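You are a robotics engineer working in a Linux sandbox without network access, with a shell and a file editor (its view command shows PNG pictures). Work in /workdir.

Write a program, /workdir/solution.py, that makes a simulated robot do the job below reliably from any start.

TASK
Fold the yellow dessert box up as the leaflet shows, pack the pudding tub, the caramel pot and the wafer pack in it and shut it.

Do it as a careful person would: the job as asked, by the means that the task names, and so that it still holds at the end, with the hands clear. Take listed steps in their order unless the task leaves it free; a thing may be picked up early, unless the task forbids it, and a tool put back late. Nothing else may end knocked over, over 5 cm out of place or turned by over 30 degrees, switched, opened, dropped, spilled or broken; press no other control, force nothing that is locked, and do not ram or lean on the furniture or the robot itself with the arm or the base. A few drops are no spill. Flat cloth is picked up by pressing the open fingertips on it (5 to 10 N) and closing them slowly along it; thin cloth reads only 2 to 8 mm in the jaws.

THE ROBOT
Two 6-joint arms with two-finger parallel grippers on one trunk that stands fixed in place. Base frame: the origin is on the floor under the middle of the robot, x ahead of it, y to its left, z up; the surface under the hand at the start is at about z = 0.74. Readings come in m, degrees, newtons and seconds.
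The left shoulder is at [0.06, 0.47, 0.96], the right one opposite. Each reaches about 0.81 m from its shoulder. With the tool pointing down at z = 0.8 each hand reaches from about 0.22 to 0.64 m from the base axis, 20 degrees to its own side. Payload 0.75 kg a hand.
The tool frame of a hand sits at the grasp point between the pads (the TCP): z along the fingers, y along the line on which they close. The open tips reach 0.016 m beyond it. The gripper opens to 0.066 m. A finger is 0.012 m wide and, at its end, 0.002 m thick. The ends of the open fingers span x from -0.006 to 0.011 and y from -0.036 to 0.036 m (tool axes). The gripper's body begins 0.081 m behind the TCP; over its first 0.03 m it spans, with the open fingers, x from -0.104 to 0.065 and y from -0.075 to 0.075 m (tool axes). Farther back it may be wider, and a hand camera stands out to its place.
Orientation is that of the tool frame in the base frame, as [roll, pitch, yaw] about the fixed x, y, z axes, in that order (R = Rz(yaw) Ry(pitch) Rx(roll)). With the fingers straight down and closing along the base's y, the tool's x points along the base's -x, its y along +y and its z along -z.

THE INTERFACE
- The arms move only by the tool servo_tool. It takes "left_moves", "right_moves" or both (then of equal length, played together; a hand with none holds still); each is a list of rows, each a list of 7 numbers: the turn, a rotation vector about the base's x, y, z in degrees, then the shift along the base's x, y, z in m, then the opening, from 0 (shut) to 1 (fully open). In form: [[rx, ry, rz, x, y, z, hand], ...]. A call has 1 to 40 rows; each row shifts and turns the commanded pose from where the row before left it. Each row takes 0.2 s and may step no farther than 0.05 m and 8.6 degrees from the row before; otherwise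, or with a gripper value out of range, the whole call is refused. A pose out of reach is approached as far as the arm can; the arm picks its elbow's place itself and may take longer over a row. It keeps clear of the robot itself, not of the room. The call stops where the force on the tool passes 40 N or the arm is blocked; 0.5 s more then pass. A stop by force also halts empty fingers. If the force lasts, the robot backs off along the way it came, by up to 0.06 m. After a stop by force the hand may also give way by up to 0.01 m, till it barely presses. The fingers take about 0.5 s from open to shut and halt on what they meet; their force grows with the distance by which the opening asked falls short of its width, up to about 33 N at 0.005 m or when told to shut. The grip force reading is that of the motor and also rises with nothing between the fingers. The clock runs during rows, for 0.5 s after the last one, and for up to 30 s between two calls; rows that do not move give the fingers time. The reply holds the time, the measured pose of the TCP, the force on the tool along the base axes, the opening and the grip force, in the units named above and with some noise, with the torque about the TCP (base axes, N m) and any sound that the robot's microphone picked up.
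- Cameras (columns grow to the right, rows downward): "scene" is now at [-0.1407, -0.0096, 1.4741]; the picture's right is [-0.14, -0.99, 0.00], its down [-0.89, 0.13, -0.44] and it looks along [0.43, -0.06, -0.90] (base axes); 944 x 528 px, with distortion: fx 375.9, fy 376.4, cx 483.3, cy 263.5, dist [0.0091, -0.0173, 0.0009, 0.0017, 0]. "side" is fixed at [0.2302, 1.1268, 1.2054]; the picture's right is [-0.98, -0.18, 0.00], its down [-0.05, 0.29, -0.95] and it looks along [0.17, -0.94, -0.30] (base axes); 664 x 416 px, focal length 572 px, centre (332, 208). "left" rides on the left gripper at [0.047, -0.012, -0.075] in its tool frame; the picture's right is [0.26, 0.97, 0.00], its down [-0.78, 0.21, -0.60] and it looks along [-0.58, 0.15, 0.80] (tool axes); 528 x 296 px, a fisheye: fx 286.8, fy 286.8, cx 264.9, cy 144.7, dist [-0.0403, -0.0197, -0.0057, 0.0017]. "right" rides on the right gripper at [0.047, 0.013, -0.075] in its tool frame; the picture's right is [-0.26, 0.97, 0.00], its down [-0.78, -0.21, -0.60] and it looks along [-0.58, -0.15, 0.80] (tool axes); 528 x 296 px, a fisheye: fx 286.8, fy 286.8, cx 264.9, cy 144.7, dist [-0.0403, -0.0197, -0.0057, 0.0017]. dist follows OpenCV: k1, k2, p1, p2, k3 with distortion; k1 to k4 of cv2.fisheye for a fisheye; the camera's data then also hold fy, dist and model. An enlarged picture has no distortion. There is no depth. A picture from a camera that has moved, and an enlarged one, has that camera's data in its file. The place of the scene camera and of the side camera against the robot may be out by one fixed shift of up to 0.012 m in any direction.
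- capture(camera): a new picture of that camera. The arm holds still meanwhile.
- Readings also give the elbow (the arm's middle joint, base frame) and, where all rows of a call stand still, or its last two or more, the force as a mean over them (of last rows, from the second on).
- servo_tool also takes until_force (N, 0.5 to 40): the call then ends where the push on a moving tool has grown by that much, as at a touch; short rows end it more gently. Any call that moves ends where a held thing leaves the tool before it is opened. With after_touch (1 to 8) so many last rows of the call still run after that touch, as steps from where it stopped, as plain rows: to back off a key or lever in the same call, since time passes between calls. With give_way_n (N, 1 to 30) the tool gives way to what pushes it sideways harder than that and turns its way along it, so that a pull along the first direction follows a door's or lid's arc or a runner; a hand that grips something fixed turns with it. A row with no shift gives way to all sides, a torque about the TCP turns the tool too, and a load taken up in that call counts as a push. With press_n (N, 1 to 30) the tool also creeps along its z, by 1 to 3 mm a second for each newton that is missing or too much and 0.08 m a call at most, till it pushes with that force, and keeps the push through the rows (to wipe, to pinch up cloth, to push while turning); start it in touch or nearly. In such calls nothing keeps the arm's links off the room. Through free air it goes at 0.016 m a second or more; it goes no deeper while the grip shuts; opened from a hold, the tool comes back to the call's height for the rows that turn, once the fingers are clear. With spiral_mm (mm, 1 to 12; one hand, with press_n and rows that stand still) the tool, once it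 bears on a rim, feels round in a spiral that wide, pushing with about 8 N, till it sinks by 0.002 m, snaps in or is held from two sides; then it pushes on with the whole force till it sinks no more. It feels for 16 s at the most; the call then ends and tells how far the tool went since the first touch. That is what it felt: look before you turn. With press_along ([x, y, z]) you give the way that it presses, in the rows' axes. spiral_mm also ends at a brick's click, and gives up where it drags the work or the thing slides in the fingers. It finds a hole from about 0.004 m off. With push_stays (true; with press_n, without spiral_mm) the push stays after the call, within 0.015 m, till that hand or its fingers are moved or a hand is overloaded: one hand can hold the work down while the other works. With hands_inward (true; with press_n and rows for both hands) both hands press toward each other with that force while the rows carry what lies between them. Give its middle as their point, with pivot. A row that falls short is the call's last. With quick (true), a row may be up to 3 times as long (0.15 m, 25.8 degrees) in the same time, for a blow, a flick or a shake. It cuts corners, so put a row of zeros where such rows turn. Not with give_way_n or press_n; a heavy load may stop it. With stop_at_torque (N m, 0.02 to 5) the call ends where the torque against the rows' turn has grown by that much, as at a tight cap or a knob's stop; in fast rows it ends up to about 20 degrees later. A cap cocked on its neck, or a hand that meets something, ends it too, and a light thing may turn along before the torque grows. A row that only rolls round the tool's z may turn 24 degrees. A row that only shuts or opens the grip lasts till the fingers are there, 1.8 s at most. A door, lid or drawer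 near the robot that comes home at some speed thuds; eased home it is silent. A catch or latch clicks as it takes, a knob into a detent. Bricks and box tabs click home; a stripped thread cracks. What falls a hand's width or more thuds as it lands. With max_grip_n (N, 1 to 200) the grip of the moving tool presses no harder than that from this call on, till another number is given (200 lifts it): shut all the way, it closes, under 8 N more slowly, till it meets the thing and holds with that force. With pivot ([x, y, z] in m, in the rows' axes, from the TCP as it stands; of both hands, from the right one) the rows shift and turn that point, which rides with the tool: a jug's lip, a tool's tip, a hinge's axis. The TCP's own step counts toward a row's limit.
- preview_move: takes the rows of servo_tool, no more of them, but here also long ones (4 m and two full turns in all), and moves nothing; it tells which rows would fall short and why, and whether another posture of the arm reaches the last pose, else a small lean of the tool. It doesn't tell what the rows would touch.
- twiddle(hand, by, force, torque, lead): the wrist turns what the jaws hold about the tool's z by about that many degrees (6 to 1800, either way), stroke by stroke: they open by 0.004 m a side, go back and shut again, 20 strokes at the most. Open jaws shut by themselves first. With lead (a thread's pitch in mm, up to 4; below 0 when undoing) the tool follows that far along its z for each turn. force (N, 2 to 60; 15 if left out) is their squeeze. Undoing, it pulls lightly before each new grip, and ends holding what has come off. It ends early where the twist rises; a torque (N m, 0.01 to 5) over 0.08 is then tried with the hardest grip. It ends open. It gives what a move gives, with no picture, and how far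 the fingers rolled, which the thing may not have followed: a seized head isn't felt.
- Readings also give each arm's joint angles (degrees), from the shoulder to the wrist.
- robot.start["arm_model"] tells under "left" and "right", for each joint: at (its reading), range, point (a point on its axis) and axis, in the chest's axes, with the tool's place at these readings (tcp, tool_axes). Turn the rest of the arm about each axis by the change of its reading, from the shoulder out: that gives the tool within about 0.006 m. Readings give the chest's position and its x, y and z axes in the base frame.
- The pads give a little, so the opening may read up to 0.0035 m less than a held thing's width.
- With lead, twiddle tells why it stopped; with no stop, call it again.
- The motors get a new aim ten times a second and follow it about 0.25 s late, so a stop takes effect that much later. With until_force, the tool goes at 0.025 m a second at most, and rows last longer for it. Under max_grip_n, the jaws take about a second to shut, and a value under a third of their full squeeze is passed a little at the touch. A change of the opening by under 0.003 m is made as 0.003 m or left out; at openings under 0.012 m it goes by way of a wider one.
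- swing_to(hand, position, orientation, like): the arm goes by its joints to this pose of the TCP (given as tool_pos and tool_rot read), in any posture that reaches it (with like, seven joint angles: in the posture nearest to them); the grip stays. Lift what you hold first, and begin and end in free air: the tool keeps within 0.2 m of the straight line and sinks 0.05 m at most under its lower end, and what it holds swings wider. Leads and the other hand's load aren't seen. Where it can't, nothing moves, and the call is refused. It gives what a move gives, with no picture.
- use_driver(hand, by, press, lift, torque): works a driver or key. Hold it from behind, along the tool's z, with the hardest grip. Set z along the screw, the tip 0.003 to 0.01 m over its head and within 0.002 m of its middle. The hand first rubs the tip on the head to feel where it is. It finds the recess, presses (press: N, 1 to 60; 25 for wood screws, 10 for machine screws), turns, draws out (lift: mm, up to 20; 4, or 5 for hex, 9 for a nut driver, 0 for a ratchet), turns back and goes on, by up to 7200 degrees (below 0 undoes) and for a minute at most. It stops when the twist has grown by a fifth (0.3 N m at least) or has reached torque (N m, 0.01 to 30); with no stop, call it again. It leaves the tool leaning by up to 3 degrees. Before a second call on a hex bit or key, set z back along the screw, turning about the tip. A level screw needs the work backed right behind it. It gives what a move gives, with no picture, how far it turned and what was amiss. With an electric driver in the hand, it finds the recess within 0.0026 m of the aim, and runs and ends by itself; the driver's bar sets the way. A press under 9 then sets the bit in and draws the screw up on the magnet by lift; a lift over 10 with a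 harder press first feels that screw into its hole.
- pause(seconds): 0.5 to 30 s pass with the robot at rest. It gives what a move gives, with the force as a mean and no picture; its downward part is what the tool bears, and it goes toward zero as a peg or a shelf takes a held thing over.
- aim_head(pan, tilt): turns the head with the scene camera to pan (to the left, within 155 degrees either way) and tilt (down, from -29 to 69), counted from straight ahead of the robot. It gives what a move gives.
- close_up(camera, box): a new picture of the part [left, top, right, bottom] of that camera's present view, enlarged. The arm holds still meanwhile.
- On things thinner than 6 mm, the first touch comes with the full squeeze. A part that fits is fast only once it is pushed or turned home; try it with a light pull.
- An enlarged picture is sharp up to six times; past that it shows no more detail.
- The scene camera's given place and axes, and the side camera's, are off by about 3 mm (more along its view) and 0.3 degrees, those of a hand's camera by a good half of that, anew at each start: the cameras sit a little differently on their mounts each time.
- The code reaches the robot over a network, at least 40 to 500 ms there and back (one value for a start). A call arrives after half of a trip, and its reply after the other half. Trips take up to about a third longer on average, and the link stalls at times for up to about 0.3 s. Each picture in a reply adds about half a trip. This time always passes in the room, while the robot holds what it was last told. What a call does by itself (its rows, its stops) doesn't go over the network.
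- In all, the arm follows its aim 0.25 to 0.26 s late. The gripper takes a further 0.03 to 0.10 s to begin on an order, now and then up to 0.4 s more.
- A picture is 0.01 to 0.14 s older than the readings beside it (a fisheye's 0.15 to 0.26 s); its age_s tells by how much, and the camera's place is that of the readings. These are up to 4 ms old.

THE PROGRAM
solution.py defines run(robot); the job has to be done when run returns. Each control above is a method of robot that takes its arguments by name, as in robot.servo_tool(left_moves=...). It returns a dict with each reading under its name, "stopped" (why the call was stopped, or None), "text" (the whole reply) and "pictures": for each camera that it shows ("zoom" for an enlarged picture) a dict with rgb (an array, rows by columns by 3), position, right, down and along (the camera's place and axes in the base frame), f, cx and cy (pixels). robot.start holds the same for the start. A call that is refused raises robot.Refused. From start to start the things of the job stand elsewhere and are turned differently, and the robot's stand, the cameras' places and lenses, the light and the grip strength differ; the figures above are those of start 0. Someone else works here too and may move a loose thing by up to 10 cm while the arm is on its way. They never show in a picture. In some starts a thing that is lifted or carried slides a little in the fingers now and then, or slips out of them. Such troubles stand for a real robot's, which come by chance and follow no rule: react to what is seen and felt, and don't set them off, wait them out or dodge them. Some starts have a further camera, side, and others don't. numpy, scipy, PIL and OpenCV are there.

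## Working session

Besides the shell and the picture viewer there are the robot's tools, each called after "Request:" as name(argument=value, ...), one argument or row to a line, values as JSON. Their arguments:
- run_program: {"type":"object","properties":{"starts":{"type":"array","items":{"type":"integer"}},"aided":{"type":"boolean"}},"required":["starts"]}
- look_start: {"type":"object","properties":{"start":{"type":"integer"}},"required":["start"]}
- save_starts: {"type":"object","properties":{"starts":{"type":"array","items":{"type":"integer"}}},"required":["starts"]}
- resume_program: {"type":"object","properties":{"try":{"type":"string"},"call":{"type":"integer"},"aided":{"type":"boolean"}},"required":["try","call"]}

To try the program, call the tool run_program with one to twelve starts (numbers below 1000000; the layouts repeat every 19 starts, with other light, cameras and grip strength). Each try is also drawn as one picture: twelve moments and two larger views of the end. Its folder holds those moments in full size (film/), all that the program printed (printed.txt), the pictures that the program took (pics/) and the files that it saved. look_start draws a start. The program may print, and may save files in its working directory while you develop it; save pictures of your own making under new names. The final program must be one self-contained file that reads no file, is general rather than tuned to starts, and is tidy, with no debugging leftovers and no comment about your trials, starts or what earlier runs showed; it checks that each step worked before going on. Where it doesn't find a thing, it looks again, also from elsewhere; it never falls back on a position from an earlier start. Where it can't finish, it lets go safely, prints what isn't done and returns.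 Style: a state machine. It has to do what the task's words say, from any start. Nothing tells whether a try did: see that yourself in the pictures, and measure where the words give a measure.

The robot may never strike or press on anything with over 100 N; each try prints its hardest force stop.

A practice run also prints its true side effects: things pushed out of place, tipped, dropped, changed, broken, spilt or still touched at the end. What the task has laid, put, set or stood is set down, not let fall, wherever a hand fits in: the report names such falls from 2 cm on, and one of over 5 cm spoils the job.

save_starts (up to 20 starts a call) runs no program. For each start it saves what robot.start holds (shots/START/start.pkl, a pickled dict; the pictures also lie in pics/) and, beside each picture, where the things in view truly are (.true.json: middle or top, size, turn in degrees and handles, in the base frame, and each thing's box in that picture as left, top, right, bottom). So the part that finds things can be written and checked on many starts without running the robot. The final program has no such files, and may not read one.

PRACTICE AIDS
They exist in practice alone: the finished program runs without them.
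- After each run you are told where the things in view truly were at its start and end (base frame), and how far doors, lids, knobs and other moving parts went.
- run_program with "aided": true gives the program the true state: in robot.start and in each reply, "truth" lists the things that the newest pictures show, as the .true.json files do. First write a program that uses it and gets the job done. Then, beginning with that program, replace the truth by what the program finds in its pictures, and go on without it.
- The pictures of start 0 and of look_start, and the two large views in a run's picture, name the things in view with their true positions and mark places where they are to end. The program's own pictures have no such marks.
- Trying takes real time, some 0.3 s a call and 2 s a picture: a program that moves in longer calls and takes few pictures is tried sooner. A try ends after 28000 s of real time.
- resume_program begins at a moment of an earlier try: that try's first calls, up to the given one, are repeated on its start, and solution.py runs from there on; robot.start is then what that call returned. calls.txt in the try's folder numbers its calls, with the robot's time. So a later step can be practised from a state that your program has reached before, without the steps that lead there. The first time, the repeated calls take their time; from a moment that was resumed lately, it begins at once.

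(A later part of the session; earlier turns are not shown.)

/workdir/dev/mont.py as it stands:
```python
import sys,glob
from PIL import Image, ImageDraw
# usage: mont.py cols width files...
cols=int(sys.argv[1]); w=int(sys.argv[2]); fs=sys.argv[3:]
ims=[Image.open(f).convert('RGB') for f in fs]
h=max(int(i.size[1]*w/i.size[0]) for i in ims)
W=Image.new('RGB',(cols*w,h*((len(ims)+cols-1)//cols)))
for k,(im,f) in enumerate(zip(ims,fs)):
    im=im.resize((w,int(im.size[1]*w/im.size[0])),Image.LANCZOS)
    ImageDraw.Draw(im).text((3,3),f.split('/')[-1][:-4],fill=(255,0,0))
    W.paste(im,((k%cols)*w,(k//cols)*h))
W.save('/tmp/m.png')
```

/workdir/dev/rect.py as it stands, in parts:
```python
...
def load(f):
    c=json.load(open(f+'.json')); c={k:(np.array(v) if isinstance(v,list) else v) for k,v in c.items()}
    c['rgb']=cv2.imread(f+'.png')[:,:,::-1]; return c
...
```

```bash
cd /workdir/dev; cat act.py e24.py e23.py
```

```text
def hold(b, arm, u, v, lean=28, towards=None, closing=None, force=20, gap=0.0, panel='base'):
    """Press the blank on the board."""
    box = b.box
    P = box.at(u, v, 3)
    side = 1 if arm is b.left else -1
    towards = box.along(*towards) if towards else unit((arm.chain.points[0] - P) * [1, 1, 0])
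    R = leaning(box.along(*(closing or (-side, 0))), towards, lean)
    b.go(arm, at(P + 0.015 * Z, R, gap=gap))
    b.settle(arm, within=0.003)
    b.move(arm, at(P, R, step=0.008), dict(force=-force * Z))


def release(b, arm):
    b.move(arm, dict(force=0 * Z, rows=2), dict(p=arm.p + 0.03 * Z))


def park(b, arm):
    side = 1 if arm is b.left else -1
    b.go(arm, dict(p=np.array([0.38, side * 0.3, 0.9]), R=leaning(-side * X)))


def drag(b, x, y):
    arm, box = b.right, b.box
    way = np.array([x - box.x, y - box.y, 0])
    P, R = box.at(0, -10, 3), leaning(box.along(1, 0), box.along(0, -1), 15)
    b.go(arm, at(P + 0.015 * Z, R, gap=0.06))
    b.settle(arm, within=0.003)
    pull = 2.0 * unit(way) - 6 * Z
    b.move(arm, at(P, R, step=0.008), dict(force=-6 * Z), dict(force=pull),
           at(P + way, turn(Z, -box.yaw) @ R, step=0.012), wait=2)
    release(b, arm)
    b.box = Box(x, y, 0, box.bends)


def hook_pose(arm, out, place, tilt, lean, gap=FULL_GAP):
    """Tool axes, and the lowest corner of the outer pad, for hooking an edge that faces out."""
    across = np.cross(Z, out)
    across *= np.sign(across @ (arm.chain.points[0] - place))
    R = turn(np.cross(Z, out), tilt) @ leaning(np.cross(Z, across), across, lean)
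    if abs(arm.chain.posture(place, R)[0][5]) > np.radians(171):
        R = R @ turn(Z, 180)
    return R, tip(np.sign(R[:, 1] @ out), gap) + [0.004 * np.sign(-R[2, 0]) * min(lean / 10, 1), 0, 0]


def scoop(b, arm, panel, edge, top, tilt=12, lean=10, push=3.0, moment=0.1, pace=8, under=0.012, watch=None, back=False, reach=None, gap=FULL_GAP, hooked=None, press=0, ease=0):
    """Hook a panel's edge and swing it up about its crease; the edge is a point in the world."""
    box = b.box
    parent, crease, out, _ = PANELS[panel]
    out = box.along(*out)
    C = box.at(*crease, 1.5)
    axis = np.cross(out, Z)
    C = C + axis * ((edge - C) @ axis)
    length, start = np.linalg.norm(edge - C), np.degrees(np.arctan2((edge - C)[2], (edge - C) @ out))
    if start > 90:
        out, start = -out, 180 - start
    R, local = hook_pose(arm, out, edge, tilt, lean, gap)
    floor = BOARD_TOP - under
    E = np.r_[edge[:2], max(edge[2] - 0.012, floor)]
    depth = edge[2] - E[2]
    b.go(arm, at(edge + 0.012 * out + 0.012 * Z, R, local, gap=gap))
    b.settle(arm, within=0.0015)
    way = [at(E + 0.008 * out, R, local, step=0.008, force=-2 * Z), at(E, R, local, force=-Z - push * out, rows=3), dict(rows=1)]
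    arc = []
    for t in np.linspace(start, top, int((top - start) / pace) + 2)[1:]:
        c, s = np.cos(np.radians(t)), np.sin(np.radians(t))
        radial, normal = c * out + s * Z, c * Z - s * out
        r = length - np.interp(t, [60, 90], [0, length - (reach or length - 0.012)])
        force = -np.interp(t, [0, 30, 60], [push, push, 0]) * radial + moment / r * min((t - start) / 15, 1) * normal
        arc.append(at(C + r * radial - np.interp(t, [60, 90], [depth, 0]) * Z - np.interp(t, [60, 90], [0, 0.0015]) * normal, R, local, force=force, rows=1))
    if press:
        arc.append(dict(force=press * normal))
    if hooked:
        b.move(arm, *way)
        hooked()
        way = []
    b.move(arm, *way, *arc, wait=2)
    if watch: watch()
    if back:
        b.move(arm, *arc[-2::-1], at(E, R, local, force=-out), at(E + 0.012 * out, R, local, force=0 * Z), dict(p=E - R @ local + 0.015 * out + 0.04 * Z))
    else:
        if press:
            b.move(arm, dict(force=normal), *arc[-3:-8:-1])
        if ease:
            b.move(arm, *[dict(w, force=w['force'] / 2) for w in arc[:int(len(arc) * ease / top):-1]])
        b.move(arm, dict(p=arm.p + 0.012 * out + (0.03 * Z if top > 90 else 0), force=0 * Z, rows=3), dict(p=arm.p + 0.045 * Z + 0.03 * out))
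    b.box.bends[panel] = 0.6 * (top - 15)


def fold_ear(b, arm, ear, lean=15, watch=None):
    """Sweep an ear round with the outer finger, held low, till it lies near its side."""
    box, s, out = b.box, ear[1], PANELS[ear][2][1]
    R = leaning(box.along(-out, 0), box.along(0, out), lean)
    outer = np.sign(R[:, 1] @ box.along(s, 0))

    def finger(u, v, gap, fu=0, fv=0, height=10, **more):
        return at(box.at(s * u, out * v, height), R, tip(outer, gap / 1000), gap=gap / 1000, force=box.along(s * fu, out * fv), **more)

    v = 104 if out > 0 else 101
    b.go(arm, finger(138, v, 66, height=60))
    b.settle(arm, within=0.003)
    b.move(arm, finger(138, v, 66), finger(94, v, 50, -1), finger(76, v - 3, 44, -1.2), finger(62, 90, 44, -0.8, -0.8),
           finger(54, 70, 44, 0, -1), step=0.01)
    if watch: watch()
    b.move(arm, finger(55, 48, 36, 0.5, -1), finger(64, 35, 20, 1, -0.7), finger(75, 31, 10, 1.3, -0.5), step=0.008, wait=2)
    if watch: watch()
    b.move(arm, finger(58, 36, 10, height=25, rows=3), finger(52, 50, 10, height=80, rows=3))
    b.box.bends[ear] = 80


def grip_side(b, arm):
    """Take the near side by its faces, and stand it nearly upright."""
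    box = b.box
    R = leaning(box.along(1, 0), box.along(0, -1), 23)
    b.go(arm, at(box.at(-96, -25, 65), R, gap=0.05))
    b.move(arm, at(box.at(-94, -22, 20), R, step=0.015), at(box.at(-91.5, -22, 20), R, gap=0, rows=4), wait=2)


def roll_front(b, arm, holder, watch=None, pinch=0.007, U=12):
    """Stand the front wall up, roll the inner wall over the ears and pinch its tabs home."""
    box = b.box

    def finger(v, height, gap, fv=0, fz=0, lean=0, up=0, **more):
        R = leaning(box.along(0, 1), box.along(0, 1), lean)
        local = tip(-1, gap / 1000) - np.array([0, 0.4 * up + 2 * (up > 0), up]) / 1000
        return at(box.at(U, v, height), R, local, gap=gap / 1000, force=box.along(0, fv, fz), **more)

    start = box.bends['front']
    c, s = np.cos(np.radians(start)), np.sin(np.radians(start))
    b.go(arm, finger(66.6 + 101 * c + 15, 101 * s, 0, lean=28, up=12), height=0.13)
    way = []
    for t in np.linspace(start, 90, 9):
        c, s = np.cos(np.radians(t)), np.sin(np.radians(t))
        push = np.interp(t, [30, 70], [1.5, 0])
        way.append(finger(66.6 + 101 * c + 1.5 * s, 101 * s, np.interp(t, [45, 90], [0, 60]), -push * c - 0.5 * s, 0.5 * c - push * s,
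                          np.interp(t, [50, 90], [28, 12]), 12, rows=1 if way else 3))
    b.move(arm, *way)
    if watch: watch()
    way = []
    for t, gap, lean in zip(np.radians([20, 35, 50, 65, 80, 95]), (66, 66, 66, 62, 56, 51), (14, 14, 14, 14, 14, 14)):
        way.append(finger(62 - 40 * np.sin(t) + 3 * np.cos(t), 50 + 40 * np.cos(t) + 3 * np.sin(t), gap, -2.5 * np.cos(t), -2.5 * np.sin(t), lean, rows=2))
    b.move(arm, *way[:3])
    if watch: watch()
    b.move(arm, *way[3:])
    if watch: watch()
    b.move(arm, finger(25, 36, 46, 0, -2.5, 13, rows=2), finger(31, 24, 39, 0, -2, 10, rows=2), finger(40, 17, 29, 0, -1, 6, rows=2))
    if watch: watch()
    b.move(arm, finger(63.3 - pinch * 500, 15, pinch * 1000, rows=5), wait=3)
    if watch: watch()
    b.move(arm, finger(48, 15, 30, rows=3), finger(48, 70, 30))
    b.box.bends.update({'front': 90, 'rim': 90, 'inner': 90, ('side', NEAR): 90, ('side', FAR): 90, ('front ear', NEAR): 90, ('front ear', FAR): 90})


def raise_front(b, arm, holder, watch=None, U=0):
    """Tilt the blank by its near side, hook the front edge, and swing the front wall up."""
    box, held = b.box, holder.p
    b.move(holder, dict(p=held + box.along(0.003, 0, 0.04), step=0.008, force=box.along(0, 0.7)))

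    def lower():
        if watch: watch()
        b.move(holder, dict(p=held, step=0.008, force=box.along(0, 1.5)), dict(force=box.along(0, 1, -15)))
        if watch: watch()

    scoop(b, arm, 'front', box.at(U, 168, 1.5 + (91.5 - U) * 0.21), 100, tilt=15, lean=0, push=2.2, under=-0.002, hooked=lower, watch=watch, pace=6)


def press_rim(b, arm, lean=20, force=15):
    """Press on the top of the front wall with both fingertips."""
    box = b.box
    R = leaning(box.along(-1, 0), box.along(0, 1), lean)
    local = tip() + [0.004 * np.sign(-R[2, 0]), 0, 0]
    b.go(arm, at(box.at(0, 62, 70), R, local, gap=0.06))
    b.settle(arm, within=0.0015)
    b.move(arm, at(box.at(0, 62, 51), R, local, step=0.008), dict(force=-force * Z), wait=2)


def raise_back(b, arm, holder, watch=None):
    """Tip the tray by its front wall, hook the far end of the lid, and swing the back wall up."""
    box = b.box
    R = leaning(box.along(0, 1), box.along(-1, 0), 20)
    grip = at(box.at(-15, 63.3, 22), R)
    b.go(holder, at(box.at(-28, 63.3, 65), R, gap=0.04))
    b.move(holder, dict(grip, step=0.015), dict(gap=0, rows=3), wait=2)
    edge, T = box.at(0, 68, 0), turn(box.along(-1, 0), 7)
    b.move(holder, dict(p=edge + T @ (grip['p'] - edge), R=T @ R, rows=4))

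    def lower():
        if watch: watch()
        b.move(holder, dict(grip, rows=4), dict(force=-12 * Z))
        if watch: watch()

    scoop(b, arm, 'back', box.at(15, -275, 26), 96, tilt=15, lean=0, push=1.8, under=-0.002, hooked=lower, watch=watch, pace=4, ease=44, gap=0.05)


def fold_wing(b, arm, s, flip=(1, 1), watch=None):
    """Turn a wing up by its faces, then sweep it over and pinch it flat against the lid."""
    box, wing = b.box.bent({('wing', s): 0}), ('wing', s)

    def hand(panel, u, v, w, gap, bend=0, k=0, **more):
        shape = box.bent({wing: bend})
        R = frame(shape.along(0, 1, 0, panel), shape.along(0, 0, flip[k], panel))
        return at(shape.on(panel, s * u, v, w), R, gap=gap / 1000, **more)

    b.go(arm, hand(wing, 112, -245, 0, 60), height=0.2)
    b.move(arm, hand(wing, 110, -200, 0, 60, step=0.015), dict(gap=0, rows=3), wait=2)
    if watch: watch()
    b.move(arm, *[hand(wing, 110, -200, 0, 0, bend, rows=1) for bend in np.linspace(0, 110, 15)[1:]], wait=2)
    if watch: watch()
    b.move(arm, *[hand(wing, 110, -200, 0, 0, bend, rows=1) for bend in np.linspace(110, 55, 8)[1:]], dict(gap=0.02, rows=2),
           hand(wing, 145, -225, 0, 20, 55))
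    if watch: watch()
    b.go(arm, hand('lid', 135, -245, 0, 46, k=1), height=0.2)
    b.move(arm, hand('lid', 135, -195, 0, 46, k=1), hand('lid', 95, -195, 2, 46, k=1), hand('lid', 64, -195, 6, 36, k=1, force=box.along(-s, 0)), step=0.012)
    if watch: watch()
    b.move(arm, hand('lid', 62, -195, 0, 0, k=1, force=0 * Z, rows=5), wait=3)
    if watch: watch()
    b.move(arm, hand('lid', 64, -195, 8, 40, k=1, rows=4), hand('lid', 85, -205, 15, 66, k=1), hand('lid', 120, -235, 15, 66, k=1), step=0.015)
    b.box.bends[wing] = 95


def fold_flap(b, arm, watch=None):
    """Take the flap by its faces and bend it square, lowering the lid meanwhile."""
    box = b.box.bent({'flap': 0})
    start = box.bends['back']

    def hand(v, gap, back=start, flap=0, **more):
        shape = box.bent({'back': back, 'flap': flap})
        R = frame(shape.along(0, 1, 0, 'flap'), shape.along(0, 0, 1, 'flap'))
        return at(shape.on('flap', 0, v), R, gap=gap / 1000, **more)

    b.go(arm, hand(-300, 60), height=0.2)
    b.move(arm, hand(-252, 60, step=0.015), dict(gap=0, rows=3), wait=2)
    if watch: watch()
    b.move(arm, *[hand(-252, 0, np.interp(flap, [0, 50], [start, 22]), flap, rows=1) for flap in np.linspace(0, 92, 17)[1:]], wait=2)
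    if watch: watch()
    b.move(arm, hand(-252, 0, 30, 65), hand(-252, 0, start - 5, 45), dict(gap=0.04, rows=3), hand(-305, 40, start - 5, 45), step=0.015)
    b.box.bends['flap'] = 46
def run(robot):
    b=Dev.resume(robot,'039_start3',134); A=b.right; H=b.left
    b.stage('free'); b.move(H,dict(p=H.p+0.07*Z,gap=0.035)); b.move(A,dict(force=0*Z),dict(gap=0.04,rows=3),dict(p=A.p-0.07*A.R[:,2])); park(b,A); b.see(only='F T I Sn Sf')
    b.stage('rim'); press_rim(b,H); b.see('top',H,only='F T I'); release(b,H); b.see(only='F T I')
    b.stage('back'); raise_back(b,A,H,watch=lambda:b.see('top',A,cam='scene',half=.3,P=b.box.at(0,-100,50),only='B L Fl')); b.see(cam='scene',half=.3,P=b.box.at(0,-100,50),only='B L Fl')
    w=lambda:b.see('top',A,cam='scene',half=.2,P=b.box.at(0,-130,100),only='B L Fl Wn Wf')
    for s in NEAR,FAR:
        b.stage(f'wing{s}'); fold_wing(b,A,s,watch=w); w()
    b.stage('flap'); fold_flap(b,A,watch=w); w()
    b.stage('')
def run(robot):
    b=Dev.resume(robot,'036_start3',122); A=b.right; H=b.left; box=b.box
    w=lambda t='':b.see(t,H,only='Sn Sf FEn FEf F T I',half=0.12,cam='scene')
    def finger(v, height, gap, fv=0, fz=0, lean=0, **more):
        R = leaning(box.along(0, 1), box.along(0, 1), lean)
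        return at(box.at(12, v, height), R, tip(-1, gap / 1000), gap=gap / 1000, force=box.along(0, fv, fz), **more)
    b.stage('low'); b.move(H,finger(39,3.5,30,0,-8,0,rows=5),wait=2); w('down')
    b.move(H,finger(39,5,30,rows=2),finger(54,5,14,rows=4),finger(63.3,5,0,rows=4),wait=5); w('pinch')
    b.move(H,finger(49,5,20,rows=4),wait=2); w('ease'); b.move(H,finger(63.3,5,0,rows=3),wait=5); w('again')
    b.move(H,finger(63.3,5,0,lean=8,rows=4),wait=3); w('lean+')
    b.move(H,finger(63.3,5,0,rows=3),finger(50,5,27,rows=3),wait=3); w('open')
    b.stage('')
```

```bash
cd /workdir/dev; cat dbg.py go.sh fake.py
```

```text
import pickle, copy, os
from scipy.spatial import cKDTree
np.set_printoptions(precision=4, suppress=True, linewidth=200)
OFF={0:([-0.18,-0.3,0.32,1.16,-0.77,0.81],[-0.97,-0.28,0.17,2.24,0.86,-0.39]),6:([.78,.4,-.97,-2.85,2.09,-2.71],[.75,0,-.18,-3.42,.51,2.05]),3:([.75,-.07,.26,-2.03,-.59,1.47],[.76,.26,-.2,-1.47,-.08,1.27])}
WHERE={0:(.397,-.026),3:(.445,-.038),6:(.497,-.063)}
DRY=bool(os.environ.get('DRYRUN'))
def truth(r): return {t['name'].replace('yellow dessert box ',''):t for t in r.get('truth',[])}
SH={'right side':'Sn','left side':'Sf','right front ear':'FEn','left front ear':'FEf','right back ear':'BEn','left back ear':'BEf','front wall':'F','wall top':'T','inner wall':'I','back wall':'B','lid':'L','lid flap':'Fl','right lid wing':'Wn','left lid wing':'Wf'}
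PN={'Sn':('side',-1),'Sf':('side',1),'FEn':('front ear',-1),'FEf':('front ear',1),'BEn':('back ear',-1),'BEf':('back ear',1),'F':'front','T':'rim','I':'inner','B':'back','L':'lid','Fl':'flap','Wn':('wing',-1),'Wf':('wing',1)}
def _grid(x,y,z,h=0.006):
    g=np.stack(np.meshgrid(*[np.linspace(a,b,int((b-a)/h)+2) for a,b in(x,y,z)],indexing='ij'),-1); m=np.ones(g.shape[:3],bool); m[1:-1,1:-1,1:-1]=0; return g[m]
BODY=np.vstack([_grid(*b) for b in(((-.03,.035),(-.075,.075),(-.102,-.081)),((-.03,.03),(-.03,.03),(-.24,-.1)),((-.104,-.03),(-.024,.024),(-.15,-.095)),((.035,.065),(-.03,.03),(-.1,-.066)))])
def fingers(gap,d0=0):
    P=[]
    for d in np.arange(d0,0.097,0.005):
        w=0.0055+min(d*.27,.014); t=0.002+min(d*.4,.025)
        for x in np.linspace(-w,w,5):
            for y in(0,t/2,t): P+=[(0.0025+x,s*(gap/2+y),0.016-d) for s in(1,-1)]
    return np.array(P)
def cloud(arm,q,gap,d0=0):
    p,R,pts,_=arm.chain.links(q); fa=[]
    for a,b in((pts[2],pts[4]),):
        d=unit(b-a); e=unit(np.cross(d,Z)); f=np.cross(d,e)
        fa+=[a+(b-a)*t+0.032*(np.cos(k)*e+np.sin(k)*f) for t in np.linspace(0,1.08,30) for k in np.arange(12)*np.pi/6]
    return np.vstack([BODY@R.T+p,fa]),fingers(gap,d0)@R.T+p
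_PC={}
def boxcloud(box):
    out=[];nm=[]
    for k,(_,_,_,poly) in PANELS.items():
        if k not in _PC:
            poly=np.array(poly,np.float32); g=_grid(*zip(poly.min(0),poly.max(0)),(0,0.1),4); g=g[g[:,2]==0]; _PC[k]=np.array([p for p in g if cv2.pointPolygonTest(poly,(float(p[0]),float(p[1])),True)>=-.5])/1000
        R,t=box.place(k); out.append(_PC[k]@R.T+t); nm+=[k]*len(_PC[k])
    return np.vstack(out),nm
class Dev(Rig):
    def __init__(s,robot):
        super().__init__(robot); s.n=0; s.T={}; s.box=Box(0,0,0); s.tag=''; s.worst={}
        s.note(robot.start); s.board=(s.box.x,s.box.y)
        for k,w in WHERE.items():
            if np.hypot(w[0]-s.box.x,w[1]-s.box.y)<0.002:
                for a,o in zip((s.left,s.right),OFF[k]): a.offset=np.radians(o); a.restart(a.chain.home+a.offset)
    def note(s,r):
        T=truth(r); s.T.update(T); s.seen=T
        s.box.bends.update({PN[SH[k]]:t['now'] for k,t in T.items() if 'now' in t})
        if 'yellow dessert box' in T:
            b=T['yellow dessert box']; s.box=Box(*b['centre'][:2],(b['yaw']%360)-180,s.box.bends)
    def move(s,arm,*way,**k):
        r=super().move(arm,*way,**k)
        if DRY: s.check(arm)
        return r
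    def check(s,arm):
        o=s.left if arm is s.right else s.right; O=cKDTree(np.vstack(cloud(o,o.q,o.gap))); bc,nm=boxcloud(s.box); BC=cKDTree(bc)
        for q,p,R,f,g in arm.path:
            body,fi=cloud(arm,q,g,0.04); al=np.vstack([body,fi,fingers(g)@R.T+p]); d,i=BC.query(np.vstack([body,fi]),distance_upper_bound=0.05); j=d.argmin()
            vals={'hand':O.query(al,distance_upper_bound=0.05)[0].min(),'board':body[:,2].min()-BOARD_TOP-0.015,'deck':np.maximum(al[:,0]-0.19,al[:,2]-0.833).min(),
                  'reach':0.60-np.linalg.norm(p-0.216*R[:,2]-arm.chain.points[1]),'lim':np.degrees(np.minimum(q-arm.chain.limits[:,0],arm.chain.limits[:,1]-q)[[0,1,3,4,5]].min())/1000,'wrist':np.degrees(q[4])/1000-0.015}
            for k in('pudding tub','caramel pot','wafer pack'):
                if k in s.T and k!=getattr(s,'held',''): e=al-s.T[k]['centre']; vals[k[:5]]=np.maximum(np.hypot(e[:,0],e[:,1])-{'p':.027,'c':.02,'w':.04}[k[0]],e[:,2]-0.017).min()
            if d[j]<1: vals[str(nm[i[j]])]=d[j]
            for k,v in vals.items():
                key=(s.tag,arm.name[0],k); s.worst[key]=min(s.worst.get(key,(1,)),(v,'@%d,%d,%d/%d'%(*((p-s.box.at(0,0))*1000),np.degrees(q[5]))))
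    def stage(s,tag):
        if DRY:
            w=[f'{a}:{k}={v[0]*1000:.0f}{v[1]}' for (t,a,k),v in s.worst.items() if t==s.tag and v[0]<(0.012 if k in('hand','deck','reach') else 0.005)]
            if w: print('HIT',s.tag,' '.join(w))
            s.worst={}
        s.tag=tag
    def call(s,tool,**k):
        r=super().call(tool,**k); s.n+=1
        if r.get('pictures'): s.note(r)
        if 'text' in r:
            for l in r['text'].split('\n'):
                if any(w in l for w in('click','thud','crack','sound','heard')): print('  ~',s.n,l[:160])
        d={k:v for k,v in s.__dict__.items() if k not in('robot','pictures','reading','left','right','box')}; d['box']=s.box.__dict__
        with open('snap.pkl','ab') as f: pickle.dump((s.n,d,{a.name:{k:(v.__dict__ if k=='chain' else v) for k,v in a.__dict__.items() if k!='path'} for a in(s.left,s.right)},{k:dict(c,rgb=np.zeros(c['rgb'].shape[:2]+(0,))) for k,c in s.pictures.items()},{k:v for k,v in s.reading.items() if k!='pictures'}),f)
        return r
    @classmethod
    def resume(cls,robot,run,n):
        s=cls.__new__(cls); s.robot=robot
        with open(f'/workdir/runs/{run}/snap.pkl','rb') as f:
            while True:
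                m,d,A,s.pictures,s.reading=pickle.load(f)
                if m==n: break
        s.__dict__.update(d); s.box=Box(**d['box'])
        for h,d in A.items():
            a=Arm.__new__(Arm); a.__dict__.update(d); a.chain=Chain.__new__(Chain); a.chain.__dict__.update(d['chain']); setattr(s,h,a)
        return s
    def zoom(s,cam,P,half):
        c=s.pictures[cam]; Q=np.asarray(P)-c['position']; d=Q@c['along']; u=np.array([c['cx']+c['f']*(Q@c['right'])/d,c['cy']+c['f']*(Q@c['down'])/d]); H,W=c['rgb'].shape[:2]; k=c['f']*half/d
        return s.call('close_up',camera=cam,box=[float(u[0]-k),float(u[1]-k*H/W),float(u[0]+k),float(u[1]+k*H/W)])
    def see(s,tag='',arm=None,cam='side',P=None,half=0.19,only=None):
        if DRY: return
        if cam not in s.pictures: cam='scene'
        s.zoom(cam,s.box.at(0,0,30) if P is None else P,half); b=s.seen.get('yellow dessert box')
        t=f'[{s.n}] {s.tag} {tag} '+(f"box {b['centre'][0]:.3f} {b['centre'][1]:.3f} y{s.box.yaw:.0f} t{b['tilt']} " if b else '')+' '.join(f'{SH[k]}={t["now"]:.0f}' for k,t in sorted(s.seen.items()) if 'now' in t and abs(t['now'])>0.9 and (only is None or SH[k] in only.split()))
        if arm is not None: t+=' | '+s.err(arm)
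        print(t)
    def where(s,arm,lo,E,out):
        p,R=s.pose(arm); d=p+R@lo-E; return f'({d@out*1000:.1f},{d@np.cross(Z,out)*1000:.1f},{d[2]*1000:.1f})'
    def err(s,arm):
        p,R=s.pose(arm); r=s.reading
        return 'e%s r%s F%s g%.1f/%.0f'%(np.round((p-arm.p)*1000).astype(int),np.round(np.degrees(log_rot(R@arm.R.T))).astype(int),np.round(r[arm.name+'_contact_force']).astype(int),1000*s.gap(arm),r[arm.name+'_grip_force'])
#!/bin/bash
# go.sh "starts" files... : build + dry run, show only trouble
s=$1; shift; cd /workdir/dev; ./mk.sh core.py model.py dbg.py "$@"; for k in $s; do echo "-- $k"; DRYRUN=1 python fake.py $k $RES 2>&1 | grep -E 'MISS|FAKE|Error|line |HIT' | head -${N:-14}; done
"""dry run: python fake.py START [run n]"""
import sys,os,pickle,json,runpy,numpy as np
from scipy.spatial.transform import Rotation as Rot
st=int(sys.argv[1]); os.makedirs('/tmp/fake',exist_ok=True); os.chdir('/tmp/fake')
if os.path.exists('snap.pkl'): os.remove('snap.pkl')
M=runpy.run_path('/workdir/solution.py')
class Refused(Exception): pass
class Fake:
    Refused=Refused
    def __init__(s):
        s.start=pickle.load(open(f'/workdir/shots/{st}/start.pkl','rb')); T={}
        for c in('scene','side','left','right'):
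            T.update({t['name']:t for t in json.load(open(f'/workdir/shots/{st}/pics/000_{c}.true.json'))['things']})
        s.start['truth']=list(T.values()); s.r=dict(s.start); s.ch={h:M['Chain'](s.start,h) for h in('left','right')}
        s.q={h:c.home.copy() for h,c in s.ch.items()}; s.cmd={h:c.pose(c.home+c.give(c.home,np.zeros(3))) for h,c in s.ch.items()}; s.t=0
        if len(sys.argv)>2:
            b=M['Dev'].resume(None,sys.argv[2],int(sys.argv[3]))
            for a in(b.left,b.right): s.q[a.name]=a.q-a.offset; s.cmd[a.name]=a.told
            s.start['truth']=list(b.T.values()); s.r['truth']=s.start['truth']
    def put(s,h):
        c=s.ch[h]; s.q[h],e=c.solve(*s.cmd[h],s.q[h]); q=s.q[h]-c.give(s.q[h],np.zeros(3)); p,R=c.pose(q)
        s.r.update({h+'_tool_pos':p.tolist(),h+'_tool_rot':Rot.from_matrix(R).as_euler('xyz',degrees=True).tolist(),h+'_joint angles':np.insert(np.degrees(q),2,0).tolist()}); return e
    def rep(s,**k): return dict(s.r,**dict(dict(pictures={},text='',stopped=None),**k))
    def swing_to(s,hand,position,orientation,like):
        s.q[hand]=np.radians(np.delete(like,2)); s.cmd[hand]=(np.array(position),Rot.from_euler('xyz',orientation,degrees=True).as_matrix()); s.put(hand); return s.rep()
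    def servo_tool(s,**k):
        for h in('left','right'):
            for r in k.get(h+'_moves',[]):
                m=3 if k.get('quick') else 1; assert np.linalg.norm(r[:3])<8.6*m and np.linalg.norm(r[3:6])<0.05*m and 0<=r[6]<=1,r
                p,R=s.cmd[h]; s.cmd[h]=(p+r[3:6],Rot.from_rotvec(r[:3],degrees=True).as_matrix()@R); e=s.put(h); s.r[h+'_opening']=r[6]*.066
                if e>0.002: print('FAKE: reach',h,round(e,4),np.round(np.degrees(s.q[h])))
        return s.rep()
    def close_up(s,camera,box): return dict(pictures={'zoom':s.start['pictures']['scene']},text='',stopped=None)
    def capture(s,camera): return dict(pictures={camera:s.start['pictures'][camera]},text='',stopped=None)
    def pause(s,seconds): return s.rep()
    def aim_head(s,pan,tilt): return s.rep()
M['run'](Fake())
```

```bash
cd /workdir/dev; RES="039_start3 134" ./go.sh 3 act.py e24.py
```

```text
-- 3
HIT free l:reach=11@14,62,90/50 r:('side', -1)=3@-89,-31,33/114
HIT rim l:reach=9@14,62,99/50
HIT back l:rim=4@-19,62,37/73 l:front=5@-19,65,38/74
HIT wing-1 r:flap=1@-56,-163,109/-27 r:lid=5@-57,-161,111/-26
HIT wing1 r:flap=0@89,-158,112/-14
HIT flap r:flap=0@6,-212,109/39
```

Request:
resume_program(
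  try="039_start3",
  call=134,
  aided=true,
)

```text
start 3: the program ran to its end; ended at 366 s after 61 calls; force stops 0; side effects: gift box front is still touched; gift box inner is still touched; picture: runs/040_start3/film.png
truly, at the start (base frame, m): yellow dessert box middle [0.445, -0.038, 0.757], turned -179.0 degrees; pudding tub middle [0.307, 0.147, 0.772], turned -135.0 degrees; yellow dessert box inside top [0.445, -0.04, 0.759], turned -179.0 degrees; caramel pot middle [0.568, 0.239, 0.772], turned 138.0 degrees; wafer pack middle [0.409, 0.225, 0.772], turned 167.0 degrees; yellow dessert box right side middle [0.329, -0.039, 0.757], turned to 0.0 degrees (shut 90.0, open 0.0); yellow dessert box right back ear middle [0.33, -0.13, 0.757], turned to 0.0 degrees (shut 90.0, open 0.0); yellow dessert box back wall middle [0.446, -0.129, 0.757], turned to -0.0 degrees (shut 90.0, open 0.0); yellow dessert box right front ear middle [0.328, 0.053, 0.757], turned to -0.0 degrees (shut 90.0, open 0.0); white prep board middle [0.445, -0.04, 0.748], turned -89.0 degrees; yellow dessert box right lid wing middle [0.342, -0.218, 0.757], turned to 0.0 degrees (shut 90.0, open 0.0); yellow dessert box front wall middle [0.444, 0.053, 0.757], turned to -0.0 degrees (shut 90.0, open 0.0); yellow dessert box wall top middle [0.444, 0.08, 0.757], turned to -0.0 degrees (shut 90.0, open 0.0); yellow dessert box lid middle [0.447, -0.214, 0.757], turned to 0.0 degrees (shut 90.0, open 0.0); yellow dessert box inner wall middle [0.443, 0.107, 0.757], turned to 0.0 degrees (shut 90.0, open 0.0); yellow dessert box left side middle [0.561, -0.037, 0.757], turned to 0.0 degrees (shut 90.0, open 0.0)
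truly, at the end (base frame, m): yellow dessert box middle [0.395, -0.044, 0.758], turned -174.0 degrees; pudding tub middle [0.307, 0.146, 0.772], turned -135.0 degrees; yellow dessert box inside top [0.395, -0.046, 0.759], turned -174.0 degrees; caramel pot middle [0.568, 0.238, 0.772], turned 138.0 degrees; wafer pack middle [0.409, 0.225, 0.772], turned 167.0 degrees; yellow dessert box inner wall middle [0.389, 0.015, 0.782], turned to 95.2 degrees (shut 90.0, open 0.0); yellow dessert box front wall middle [0.388, 0.022, 0.782], turned to 89.5 degrees (shut 90.0, open 0.0); yellow dessert box wall top middle [0.388, 0.019, 0.806], turned to 85.4 degrees (shut 90.0, open 0.0); yellow dessert box right front ear middle [0.326, 0.012, 0.782], turned to 89.6 degrees (shut 90.0, open 0.0); yellow dessert box lid flap middle [0.415, -0.238, 0.884], turned to 26.8 degrees (shut 90.0, open 0.0); yellow dessert box left front ear middle [0.451, 0.025, 0.782], turned to 89.6 degrees (shut 90.0, open 0.0); yellow dessert box right side middle [0.304, -0.054, 0.782], turned to 89.0 degrees (shut 90.0, open 0.0); white prep board middle [0.445, -0.04, 0.748], turned -89.0 degrees; yellow dessert box lid middle [0.411, -0.196, 0.817], turned to 37.2 degrees (shut 90.0, open 0.0); yellow dessert box left side middle [0.486, -0.035, 0.782], turned to 89.0 degrees (shut 90.0, open 0.0); yellow dessert box right back ear middle [0.337, -0.115, 0.782], turned to 88.9 degrees (shut 90.0, open 0.0)
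truly, parts that move: yellow dessert box right side turns from 90 (shut) to 0 (open) degrees: 0 at the start, 0 to 89.8 on the way, 89 at the end; yellow dessert box right back ear turns from 90 (shut) to 0 (open) degrees: 0 at the start, 0 to 88.9 on the way, 88.9 at the end; yellow dessert box back wall turns from 90 (shut) to 0 (open) degrees: -0 at the start, -0.5 to 81.3 on the way, 16.1 at the end; yellow dessert box right front ear turns from 90 (shut) to 0 (open) degrees: -0 at the start, -0 to 90 on the way, 89.6 at the end; yellow dessert box right lid wing turns from 90 (shut) to 0 (open) degrees: 0 at the start, 0 to 6.5 on the way, 1.3 at the end; yellow dessert box front wall turns from 90 (shut) to 0 (open) degrees: -0 at the start, -0 to 90.5 on the way, 89.5 at the end; yellow dessert box wall top turns from 90 (shut) to 0 (open) degrees: -0 at the start, -0 to 95.4 on the way, 85.4 at the end; yellow dessert box lid turns from 90 (shut) to 0 (open) degrees: 0 at the start, -1.1 to 72.9 on the way, 37.2 at the end
[138] free  box 0.403 -0.049 y1 t0 F=90 I=103 Sf=88 Sn=89 T=76
  ~ 141 heard: click, click
[142] rim top box 0.403 -0.045 y1 t3 F=89 I=94 T=85 | e[0 2 0] r[ 1 -1 -1] F[ 4 -7 19] g59.7/0
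[144] rim  box 0.399 -0.040 y1 t0 F=89 I=94 T=85
[153] back top box 0.400 -0.039 y2 t6 L=-1 | e[2 4 2] r[0 0 0] F[-7 -6  3] g50.2/1
[155] back top box 0.401 -0.036 y1 t0 L=4 | e[1 8 2] r[1 0 0] F[-7 -4  3] g50.3/1
[157] back top box 0.401 -0.036 y1 t0 B=81 L=17 Fl=3 | e[-4  2  5] r[1 0 0] F[-10 -10  -3] g50.0/0
[160] back  box 0.401 -0.036 y2 t0 B=33 Fl=1
[163] wing-1 top box 0.405 -0.031 y2 t0 L=58 Fl=1 Wn=3 | e[ 9 -7  2] r[ 1  0 -2] F[ -5 -16  16] g0.0/18
[165] wing-1 top box 0.407 -0.030 y4 t0 L=73 Fl=1 Wn=6 | e[-9  7  4] r[1 0 2] F[-17  -9  18] g0.0/19
[167] wing-1 top box 0.408 -0.030 y4 t0 Fl=1 Wn=1 | e[-1 -1 -3] r[0 0 1] F[ 7  4 -3] g20.2/0
[170] wing-1 top box 0.409 -0.031 y5 t0 L=38 Fl=1 Wn=1 | e[ 4 -3 -5] r[-1  0  0] F[-8 -4  2] g35.5/0
[172] wing-1 top box 0.409 -0.031 y5 t0 L=34 Fl=-1 Wn=1 | e[ 3 -2 -4] r[0 0 0] F[ 1 -1  2] g2.4/24
[174] wing-1 top box 0.408 -0.031 y5 t0 Fl=-1 Wn=1 | e[ 0  0 -2] r[0 0 1] F[ 6  4 -2] g66.0/0
[177] wing1 top box 0.408 -0.032 y5 t0 Wf=10 L=34 Fl=-1 | e[ 0 -1 -3] r[0 0 0] F[-2  0  3] g0.0/19
[179] wing1 top box 0.408 -0.032 y5 t0 Wf=10 L=34 Fl=-1 | e[ 0  0 -5] r[0 0 0] F[ 8  4 -3] g0.0/19
[181] wing1 top box 0.408 -0.032 y5 t0 B=16 Wf=10 | e[ 0 -1 -2] r[-1  0  0] F[-16  -8  -2] g19.9/0
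[184] wing1 top box 0.408 -0.033 y5 t0 Wf=10 L=34 Fl=-1 | e[-3  4 -4] r[0 1 0] F[12  5 -4] g36.0/0
[186] wing1 top box 0.408 -0.033 y5 t0 Wf=10 L=34 Fl=-1 | e[ 0  1 -4] r[0 0 0] F[11  6 -2] g0.0/19
[188] wing1 top box 0.408 -0.033 y5 t0 Wf=10 Fl=-1 | e[ 1 -1 -3] r[0 0 0] F[-14  -6   0] g66.0/0
[191] flap top box 0.408 -0.033 y5 t0 Wf=10 L=34 Fl=1 | e[-1  0 -6] r[0 0 0] F[2 1 3] g2.0/24
[193] flap top box 0.398 -0.045 y9 t0 Wf=10 L=53 Fl=83 Wn=1 | e[-1  3  0] r[0 0 0] F[-10 -14   4] g2.0/24
[195] flap top box 0.395 -0.044 y6 t0 Wf=10 L=37 Fl=27 | e[ 0 -1 -4] r[0 1 0] F[ 1  0 -5] g39.8/0
```

```bash
cd /workdir/dev; ls ../runs/040_start3/pics | head -40; python mont.py 4 460 $(ls ../runs/040_start3/pics/*zoom*.png | head -16)
```

```text
172_zoom.json
172_zoom.png
176_zoom.json
176_zoom.png
181_zoom.json
181_zoom.png
183_zoom.json
183_zoom.png
193_zoom.json
193_zoom.png
195_zoom.json
195_zoom.png
197_zoom.json
197_zoom.png
201_zoom.json
201_zoom.png
204_zoom.json
204_zoom.png
206_zoom.json
206_zoom.png
208_zoom.json
208_zoom.png
212_zoom.json
212_zoom.png
214_zoom.json
214_zoom.png
216_zoom.json
216_zoom.png
219_zoom.json
219_zoom.png
222_zoom.json
222_zoom.png
224_zoom.json
224_zoom.png
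227_zoom.json
227_zoom.png
229_zoom.json
229_zoom.png
231_zoom.json
231_zoom.png
```

View /tmp/m.png

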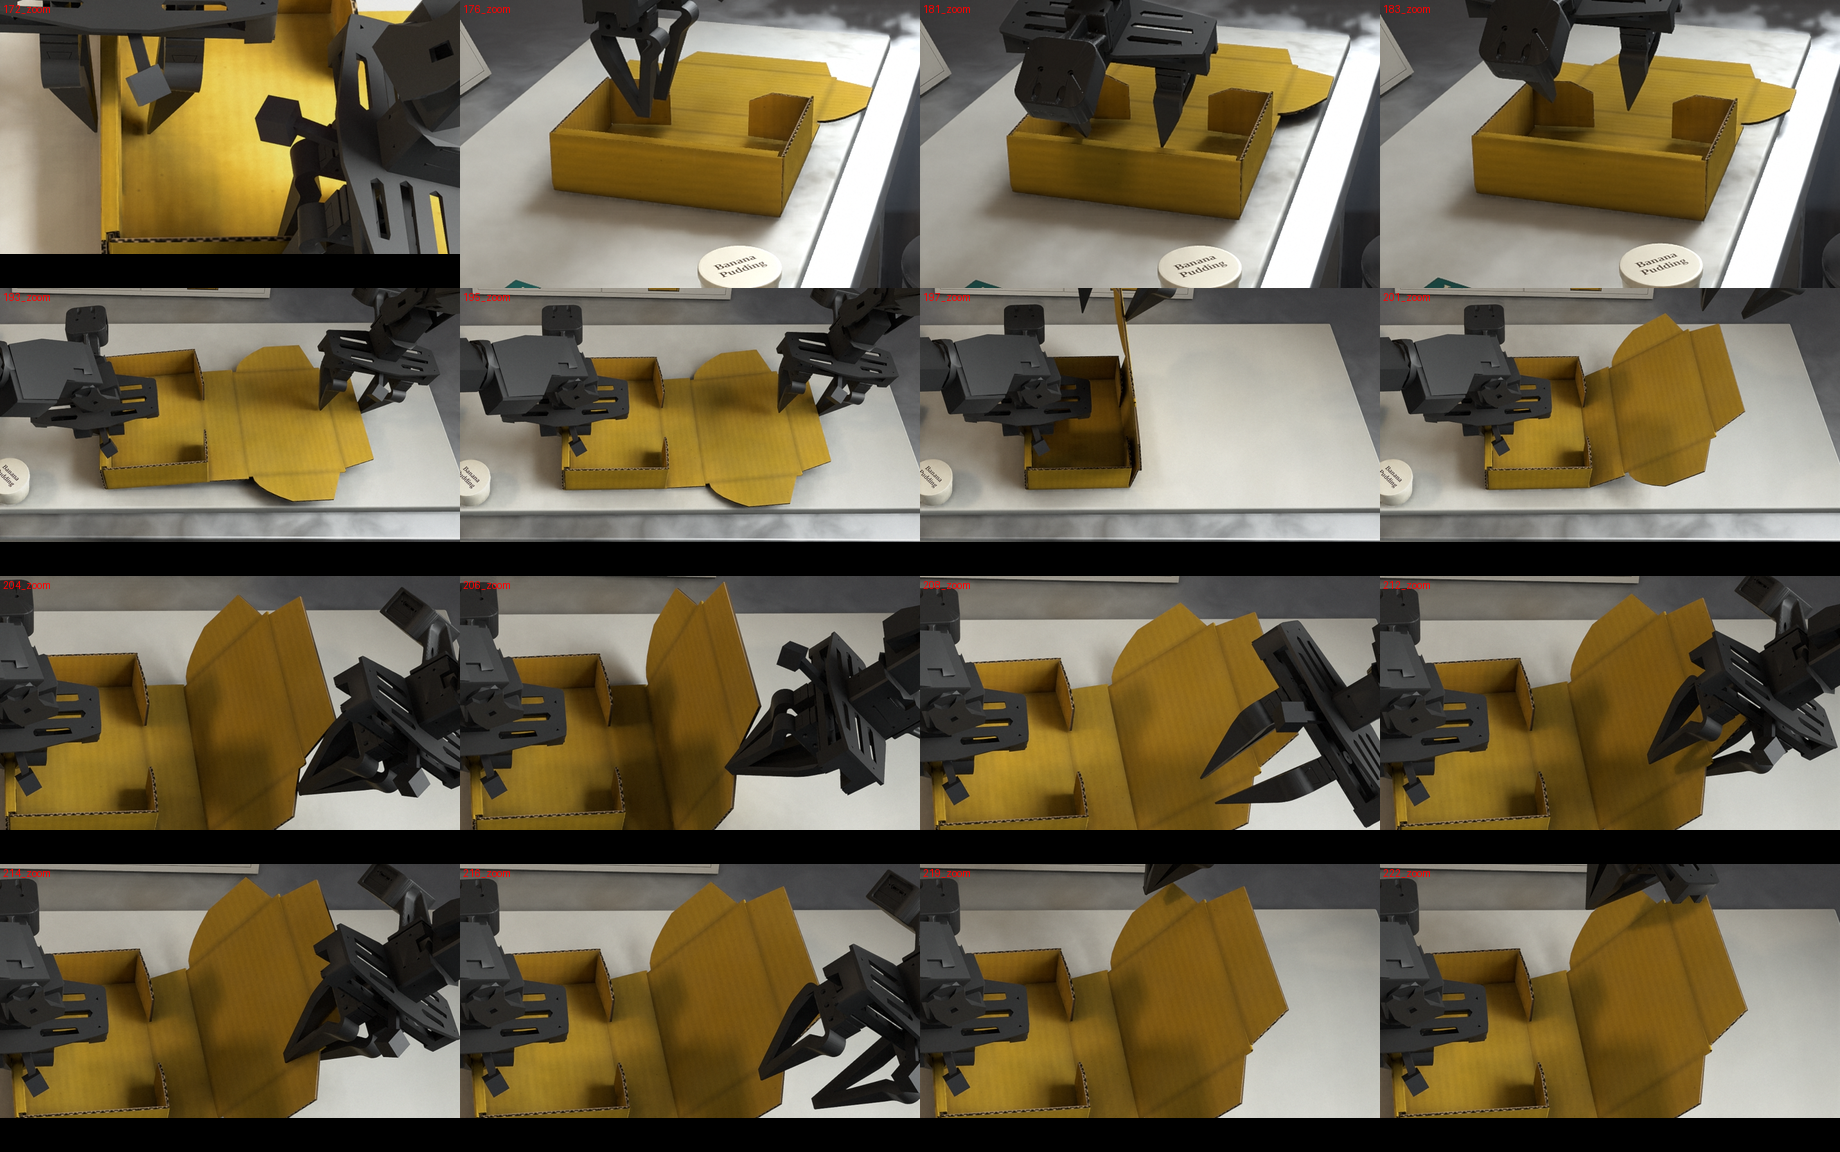

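```bash
cd /workdir/dev
cat vis0.py; python - <<'EOF'
import pickle
with open('/workdir/runs/040_start3/snap.pkl','rb') as f:
    while True:
        try: m,d,A,pics,rd=pickle.load(f)
        except EOFError: break
        if m in(157,160,163,165,167): print(m,{k:(v.get('now'),v['centre']) for k,v in d['seen'].items() if k in('lid','back wall','lid flap','right lid wing','left lid wing')}, len(d['seen']))
EOF
cat ../runs/040_start3/pics/201_zoom.json | head -c 900
```

```text
class Camera:
    """One picture with its lens and pose."""
    def __init__(self, pic):
        self.rgb = np.asarray(pic['rgb'])
        self.p = np.array(pic['position'], float)
        self.R = Rot.from_matrix(np.array([pic['right'], pic['down'], pic['along']], float).T).as_matrix()
        self.f = np.array([pic['f'], pic.get('fy', pic['f'])], float)
        self.c = np.array([pic['cx'], pic['cy']], float) - 0.5
        self.k = np.array(pic['dist'], float) if pic.get('dist') is not None else None
        self.fisheye = pic.get('model') == 'fisheye'
        self.size = np.array(self.rgb.shape[1::-1])

    def image(self, Q):
        """Pixels of points that are given in the camera's axes."""
        if self.fisheye:
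            r = np.hypot(Q[:, 0], Q[:, 1]) + 1e-12
            t = np.minimum(np.arctan2(r, Q[:, 2]), 1.3)
            xy = Q[:, :2] * (t * (1 + np.polyval(np.r_[self.k[::-1], 0], t * t)) / r)[:, None]
        else:
            xy = Q[:, :2] / np.maximum(Q[:, 2:], 1e-3)
            if self.k is not None:
                k1, k2, p1, p2, k3 = self.k
                x, y = xy.T
                s = np.minimum(x * x + y * y, 2.5)
                g = 1 + s * (k1 + s * (k2 + s * k3))
                xy = np.c_[x * g + 2 * p1 * x * y + p2 * (s + 2 * x * x), y * g + p1 * (s + 2 * y * y) + 2 * p2 * x * y]
        return xy * self.f + self.c

    def project(self, P):
        return self.image((np.atleast_2d(P) - self.p) @ self.R)

    def sees(self, px, margin=2):
        return ((px >= margin) & (px <= self.size - 1 - margin)).all(-1)

def sample(img, px):
    px = np.asarray(px, np.float32)
    flat = px.reshape(-1, 2); n=len(flat)
    pad = np.resize(flat, (-(-n // 1000) * 1000, 2)).reshape(-1, 1000, 2)
    out = cv2.remap(img, pad, None, cv2.INTER_LINEAR, borderMode=cv2.BORDER_REPLICATE)
    return out.reshape((-1,) + img.shape[2:])[:n].reshape(px.shape[:-1] + img.shape[2:])
HALF=[(32,168),(35,171),(67,171),(70,168),(86,168),(89,116),(94,116),(94,68),None,(95.3,65),(95.3,123),(128,123),(137.7,103.5),(137.7,64.5),(139.7,64.5),(139.7,-63.5),(137.7,-64.5),(137.7,-98.5),(128,-118),(95.3,-118),None,(87.5,-121.7),(93.3,-122.8),(99.8,-126.7),(110.7,-137.4),(118.7,-149.3),(126.6,-164.4),(126.6,-215.5),(87.5,-231.8),(87.5,-238),(82,-239),(70,-277)]
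def outline(step=5):
    segs=[((-32,168),(32,168)),((70,-277),(-70,-277))]
    for a,b in zip(HALF,HALF[1:]):
        if a and b and a not in[(94,116),(95.3,65)]: segs+=[(a,b),((-b[0],b[1]),(-a[0],a[1]))]
    P=[];N=[];I=[]
    for k,(a,b) in enumerate(segs):
        a,b=np.array(a,float),np.array(b,float); L=np.linalg.norm(b-a)
        if L<8: continue
        n=int(L/step); t=(b-a)/L
        for i in range(n): P.append(a+t*(2+(L-4)*(i+.5)/n)); N.append([-t[1],t[0]]); I.append(k)
    return np.array(P)/1000,np.array(N),np.array(I),segs
def yellow(rgb):
    f=rgb.astype(np.float32); return np.minimum(f[...,0],1.3*f[...,1])-f[...,2]
def edges(cam,Y,P,N,reach):
    px=cam.project(P); T=np.cross([0,0,1],N); t=cam.project(P+0.001*T)-px; n=np.c_[t[:,1],-t[:,0]]; n/=np.linalg.norm(n,axis=1)[:,None]+1e-12
    n*=np.sign(((cam.project(P+0.001*N)-px)*n).sum(1))[:,None]
    s=np.arange(-reach-3,reach+3.1,0.5); q=px[:,None]+s[None,:,None]*n[:,None]; y=sample(Y,q); br=sample(cam.rgb.astype(np.float32).max(2),q+4*n[:,None])
    d=y[:,2:-10]-y[:,10:-2]; d1=y[:,4:-8]-y[:,8:-4]
    ok=(d>0.55*y[:,2:-10])&(d>30)&(br[:,6:-6]>0.6*y[:,2:-10])&cam.sees(q[:,6:-6],3)
    sc=np.where(ok,d1,0); j=sc.argmax(1); i=np.arange(len(j)); good=(sc[i,j]>0)&(j>0)&(j<sc.shape[1]-1)
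    j=np.clip(j,1,sc.shape[1]-2); a,b,c=d1[i,j-1],d1[i,j],d1[i,j+1]
    off=s[6:-6][j]+0.25*np.clip((a-c)/np.minimum(a-2*b+c,-1e-6),-1,1)
    return good,px+off[:,None]*n,n
def fit_cam(cam,P,N,reaches=(30,20,12,6,4,3,3)):
    from scipy.optimize import least_squares
    Y=yellow(cam.rgb); p0,R0=cam.p.copy(),cam.R.copy(); x=np.zeros(6)
    def put(x): cam.p=p0+x[:3]; cam.R=Rot.from_rotvec(x[3:]).as_matrix()@R0
    for r in reaches:
        g,q,n=edges(cam,Y,P,N,r)
        def res(x):
            put(x); return np.r_[((cam.project(P[g])-q[g])*n[g]).sum(1),x[:3]/0.01*r/6,x[3:]/0.06*r/6]
        o=least_squares(res,x,loss='cauchy',f_scale=max(0.4,r/6),x_scale=[.01]*3+[.05]*3); x=o.x; e=res(x)[:-6]
    return g,q,n,e,np.linalg.inv(o.jac.T@o.jac)
157 {'lid flap': (3.1, [0.403, -0.087, 0.947]), 'lid': (17.0, [0.403, -0.1, 0.867]), 'back wall': (81.3, [0.403, -0.106, 0.782])} 16
160 {'lid flap': (1.4, [0.407, -0.254, 0.873]), 'back wall': (33.0, [0.404, -0.123, 0.771])} 16
163 {'right lid wing': (3.4, [0.306, -0.183, 0.813]), 'lid flap': (1.4, [0.413, -0.22, 0.879]), 'lid': (58.4, [0.411, -0.178, 0.81])} 16
165 {'right lid wing': (6.5, [0.311, -0.169, 0.82]), 'lid flap': (1.4, [0.417, -0.186, 0.894]), 'lid': (72.9, [0.416, -0.163, 0.816])} 16
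167 {'right lid wing': (1.4, [0.316, -0.199, 0.809]), 'lid flap': (1.4, [0.425, -0.248, 0.862])} 16
{"position": [-0.1277, 0.0, 1.4863], "right": [-0.0006, -1.0, 0.0001], "down": [-0.8152, 0.0005, -0.5792], "along": [0.5792, -0.0004, -0.8152], "f": 1344.5, "cx": 261.7, "cy": 321.4, "age_s": 0.046}
```

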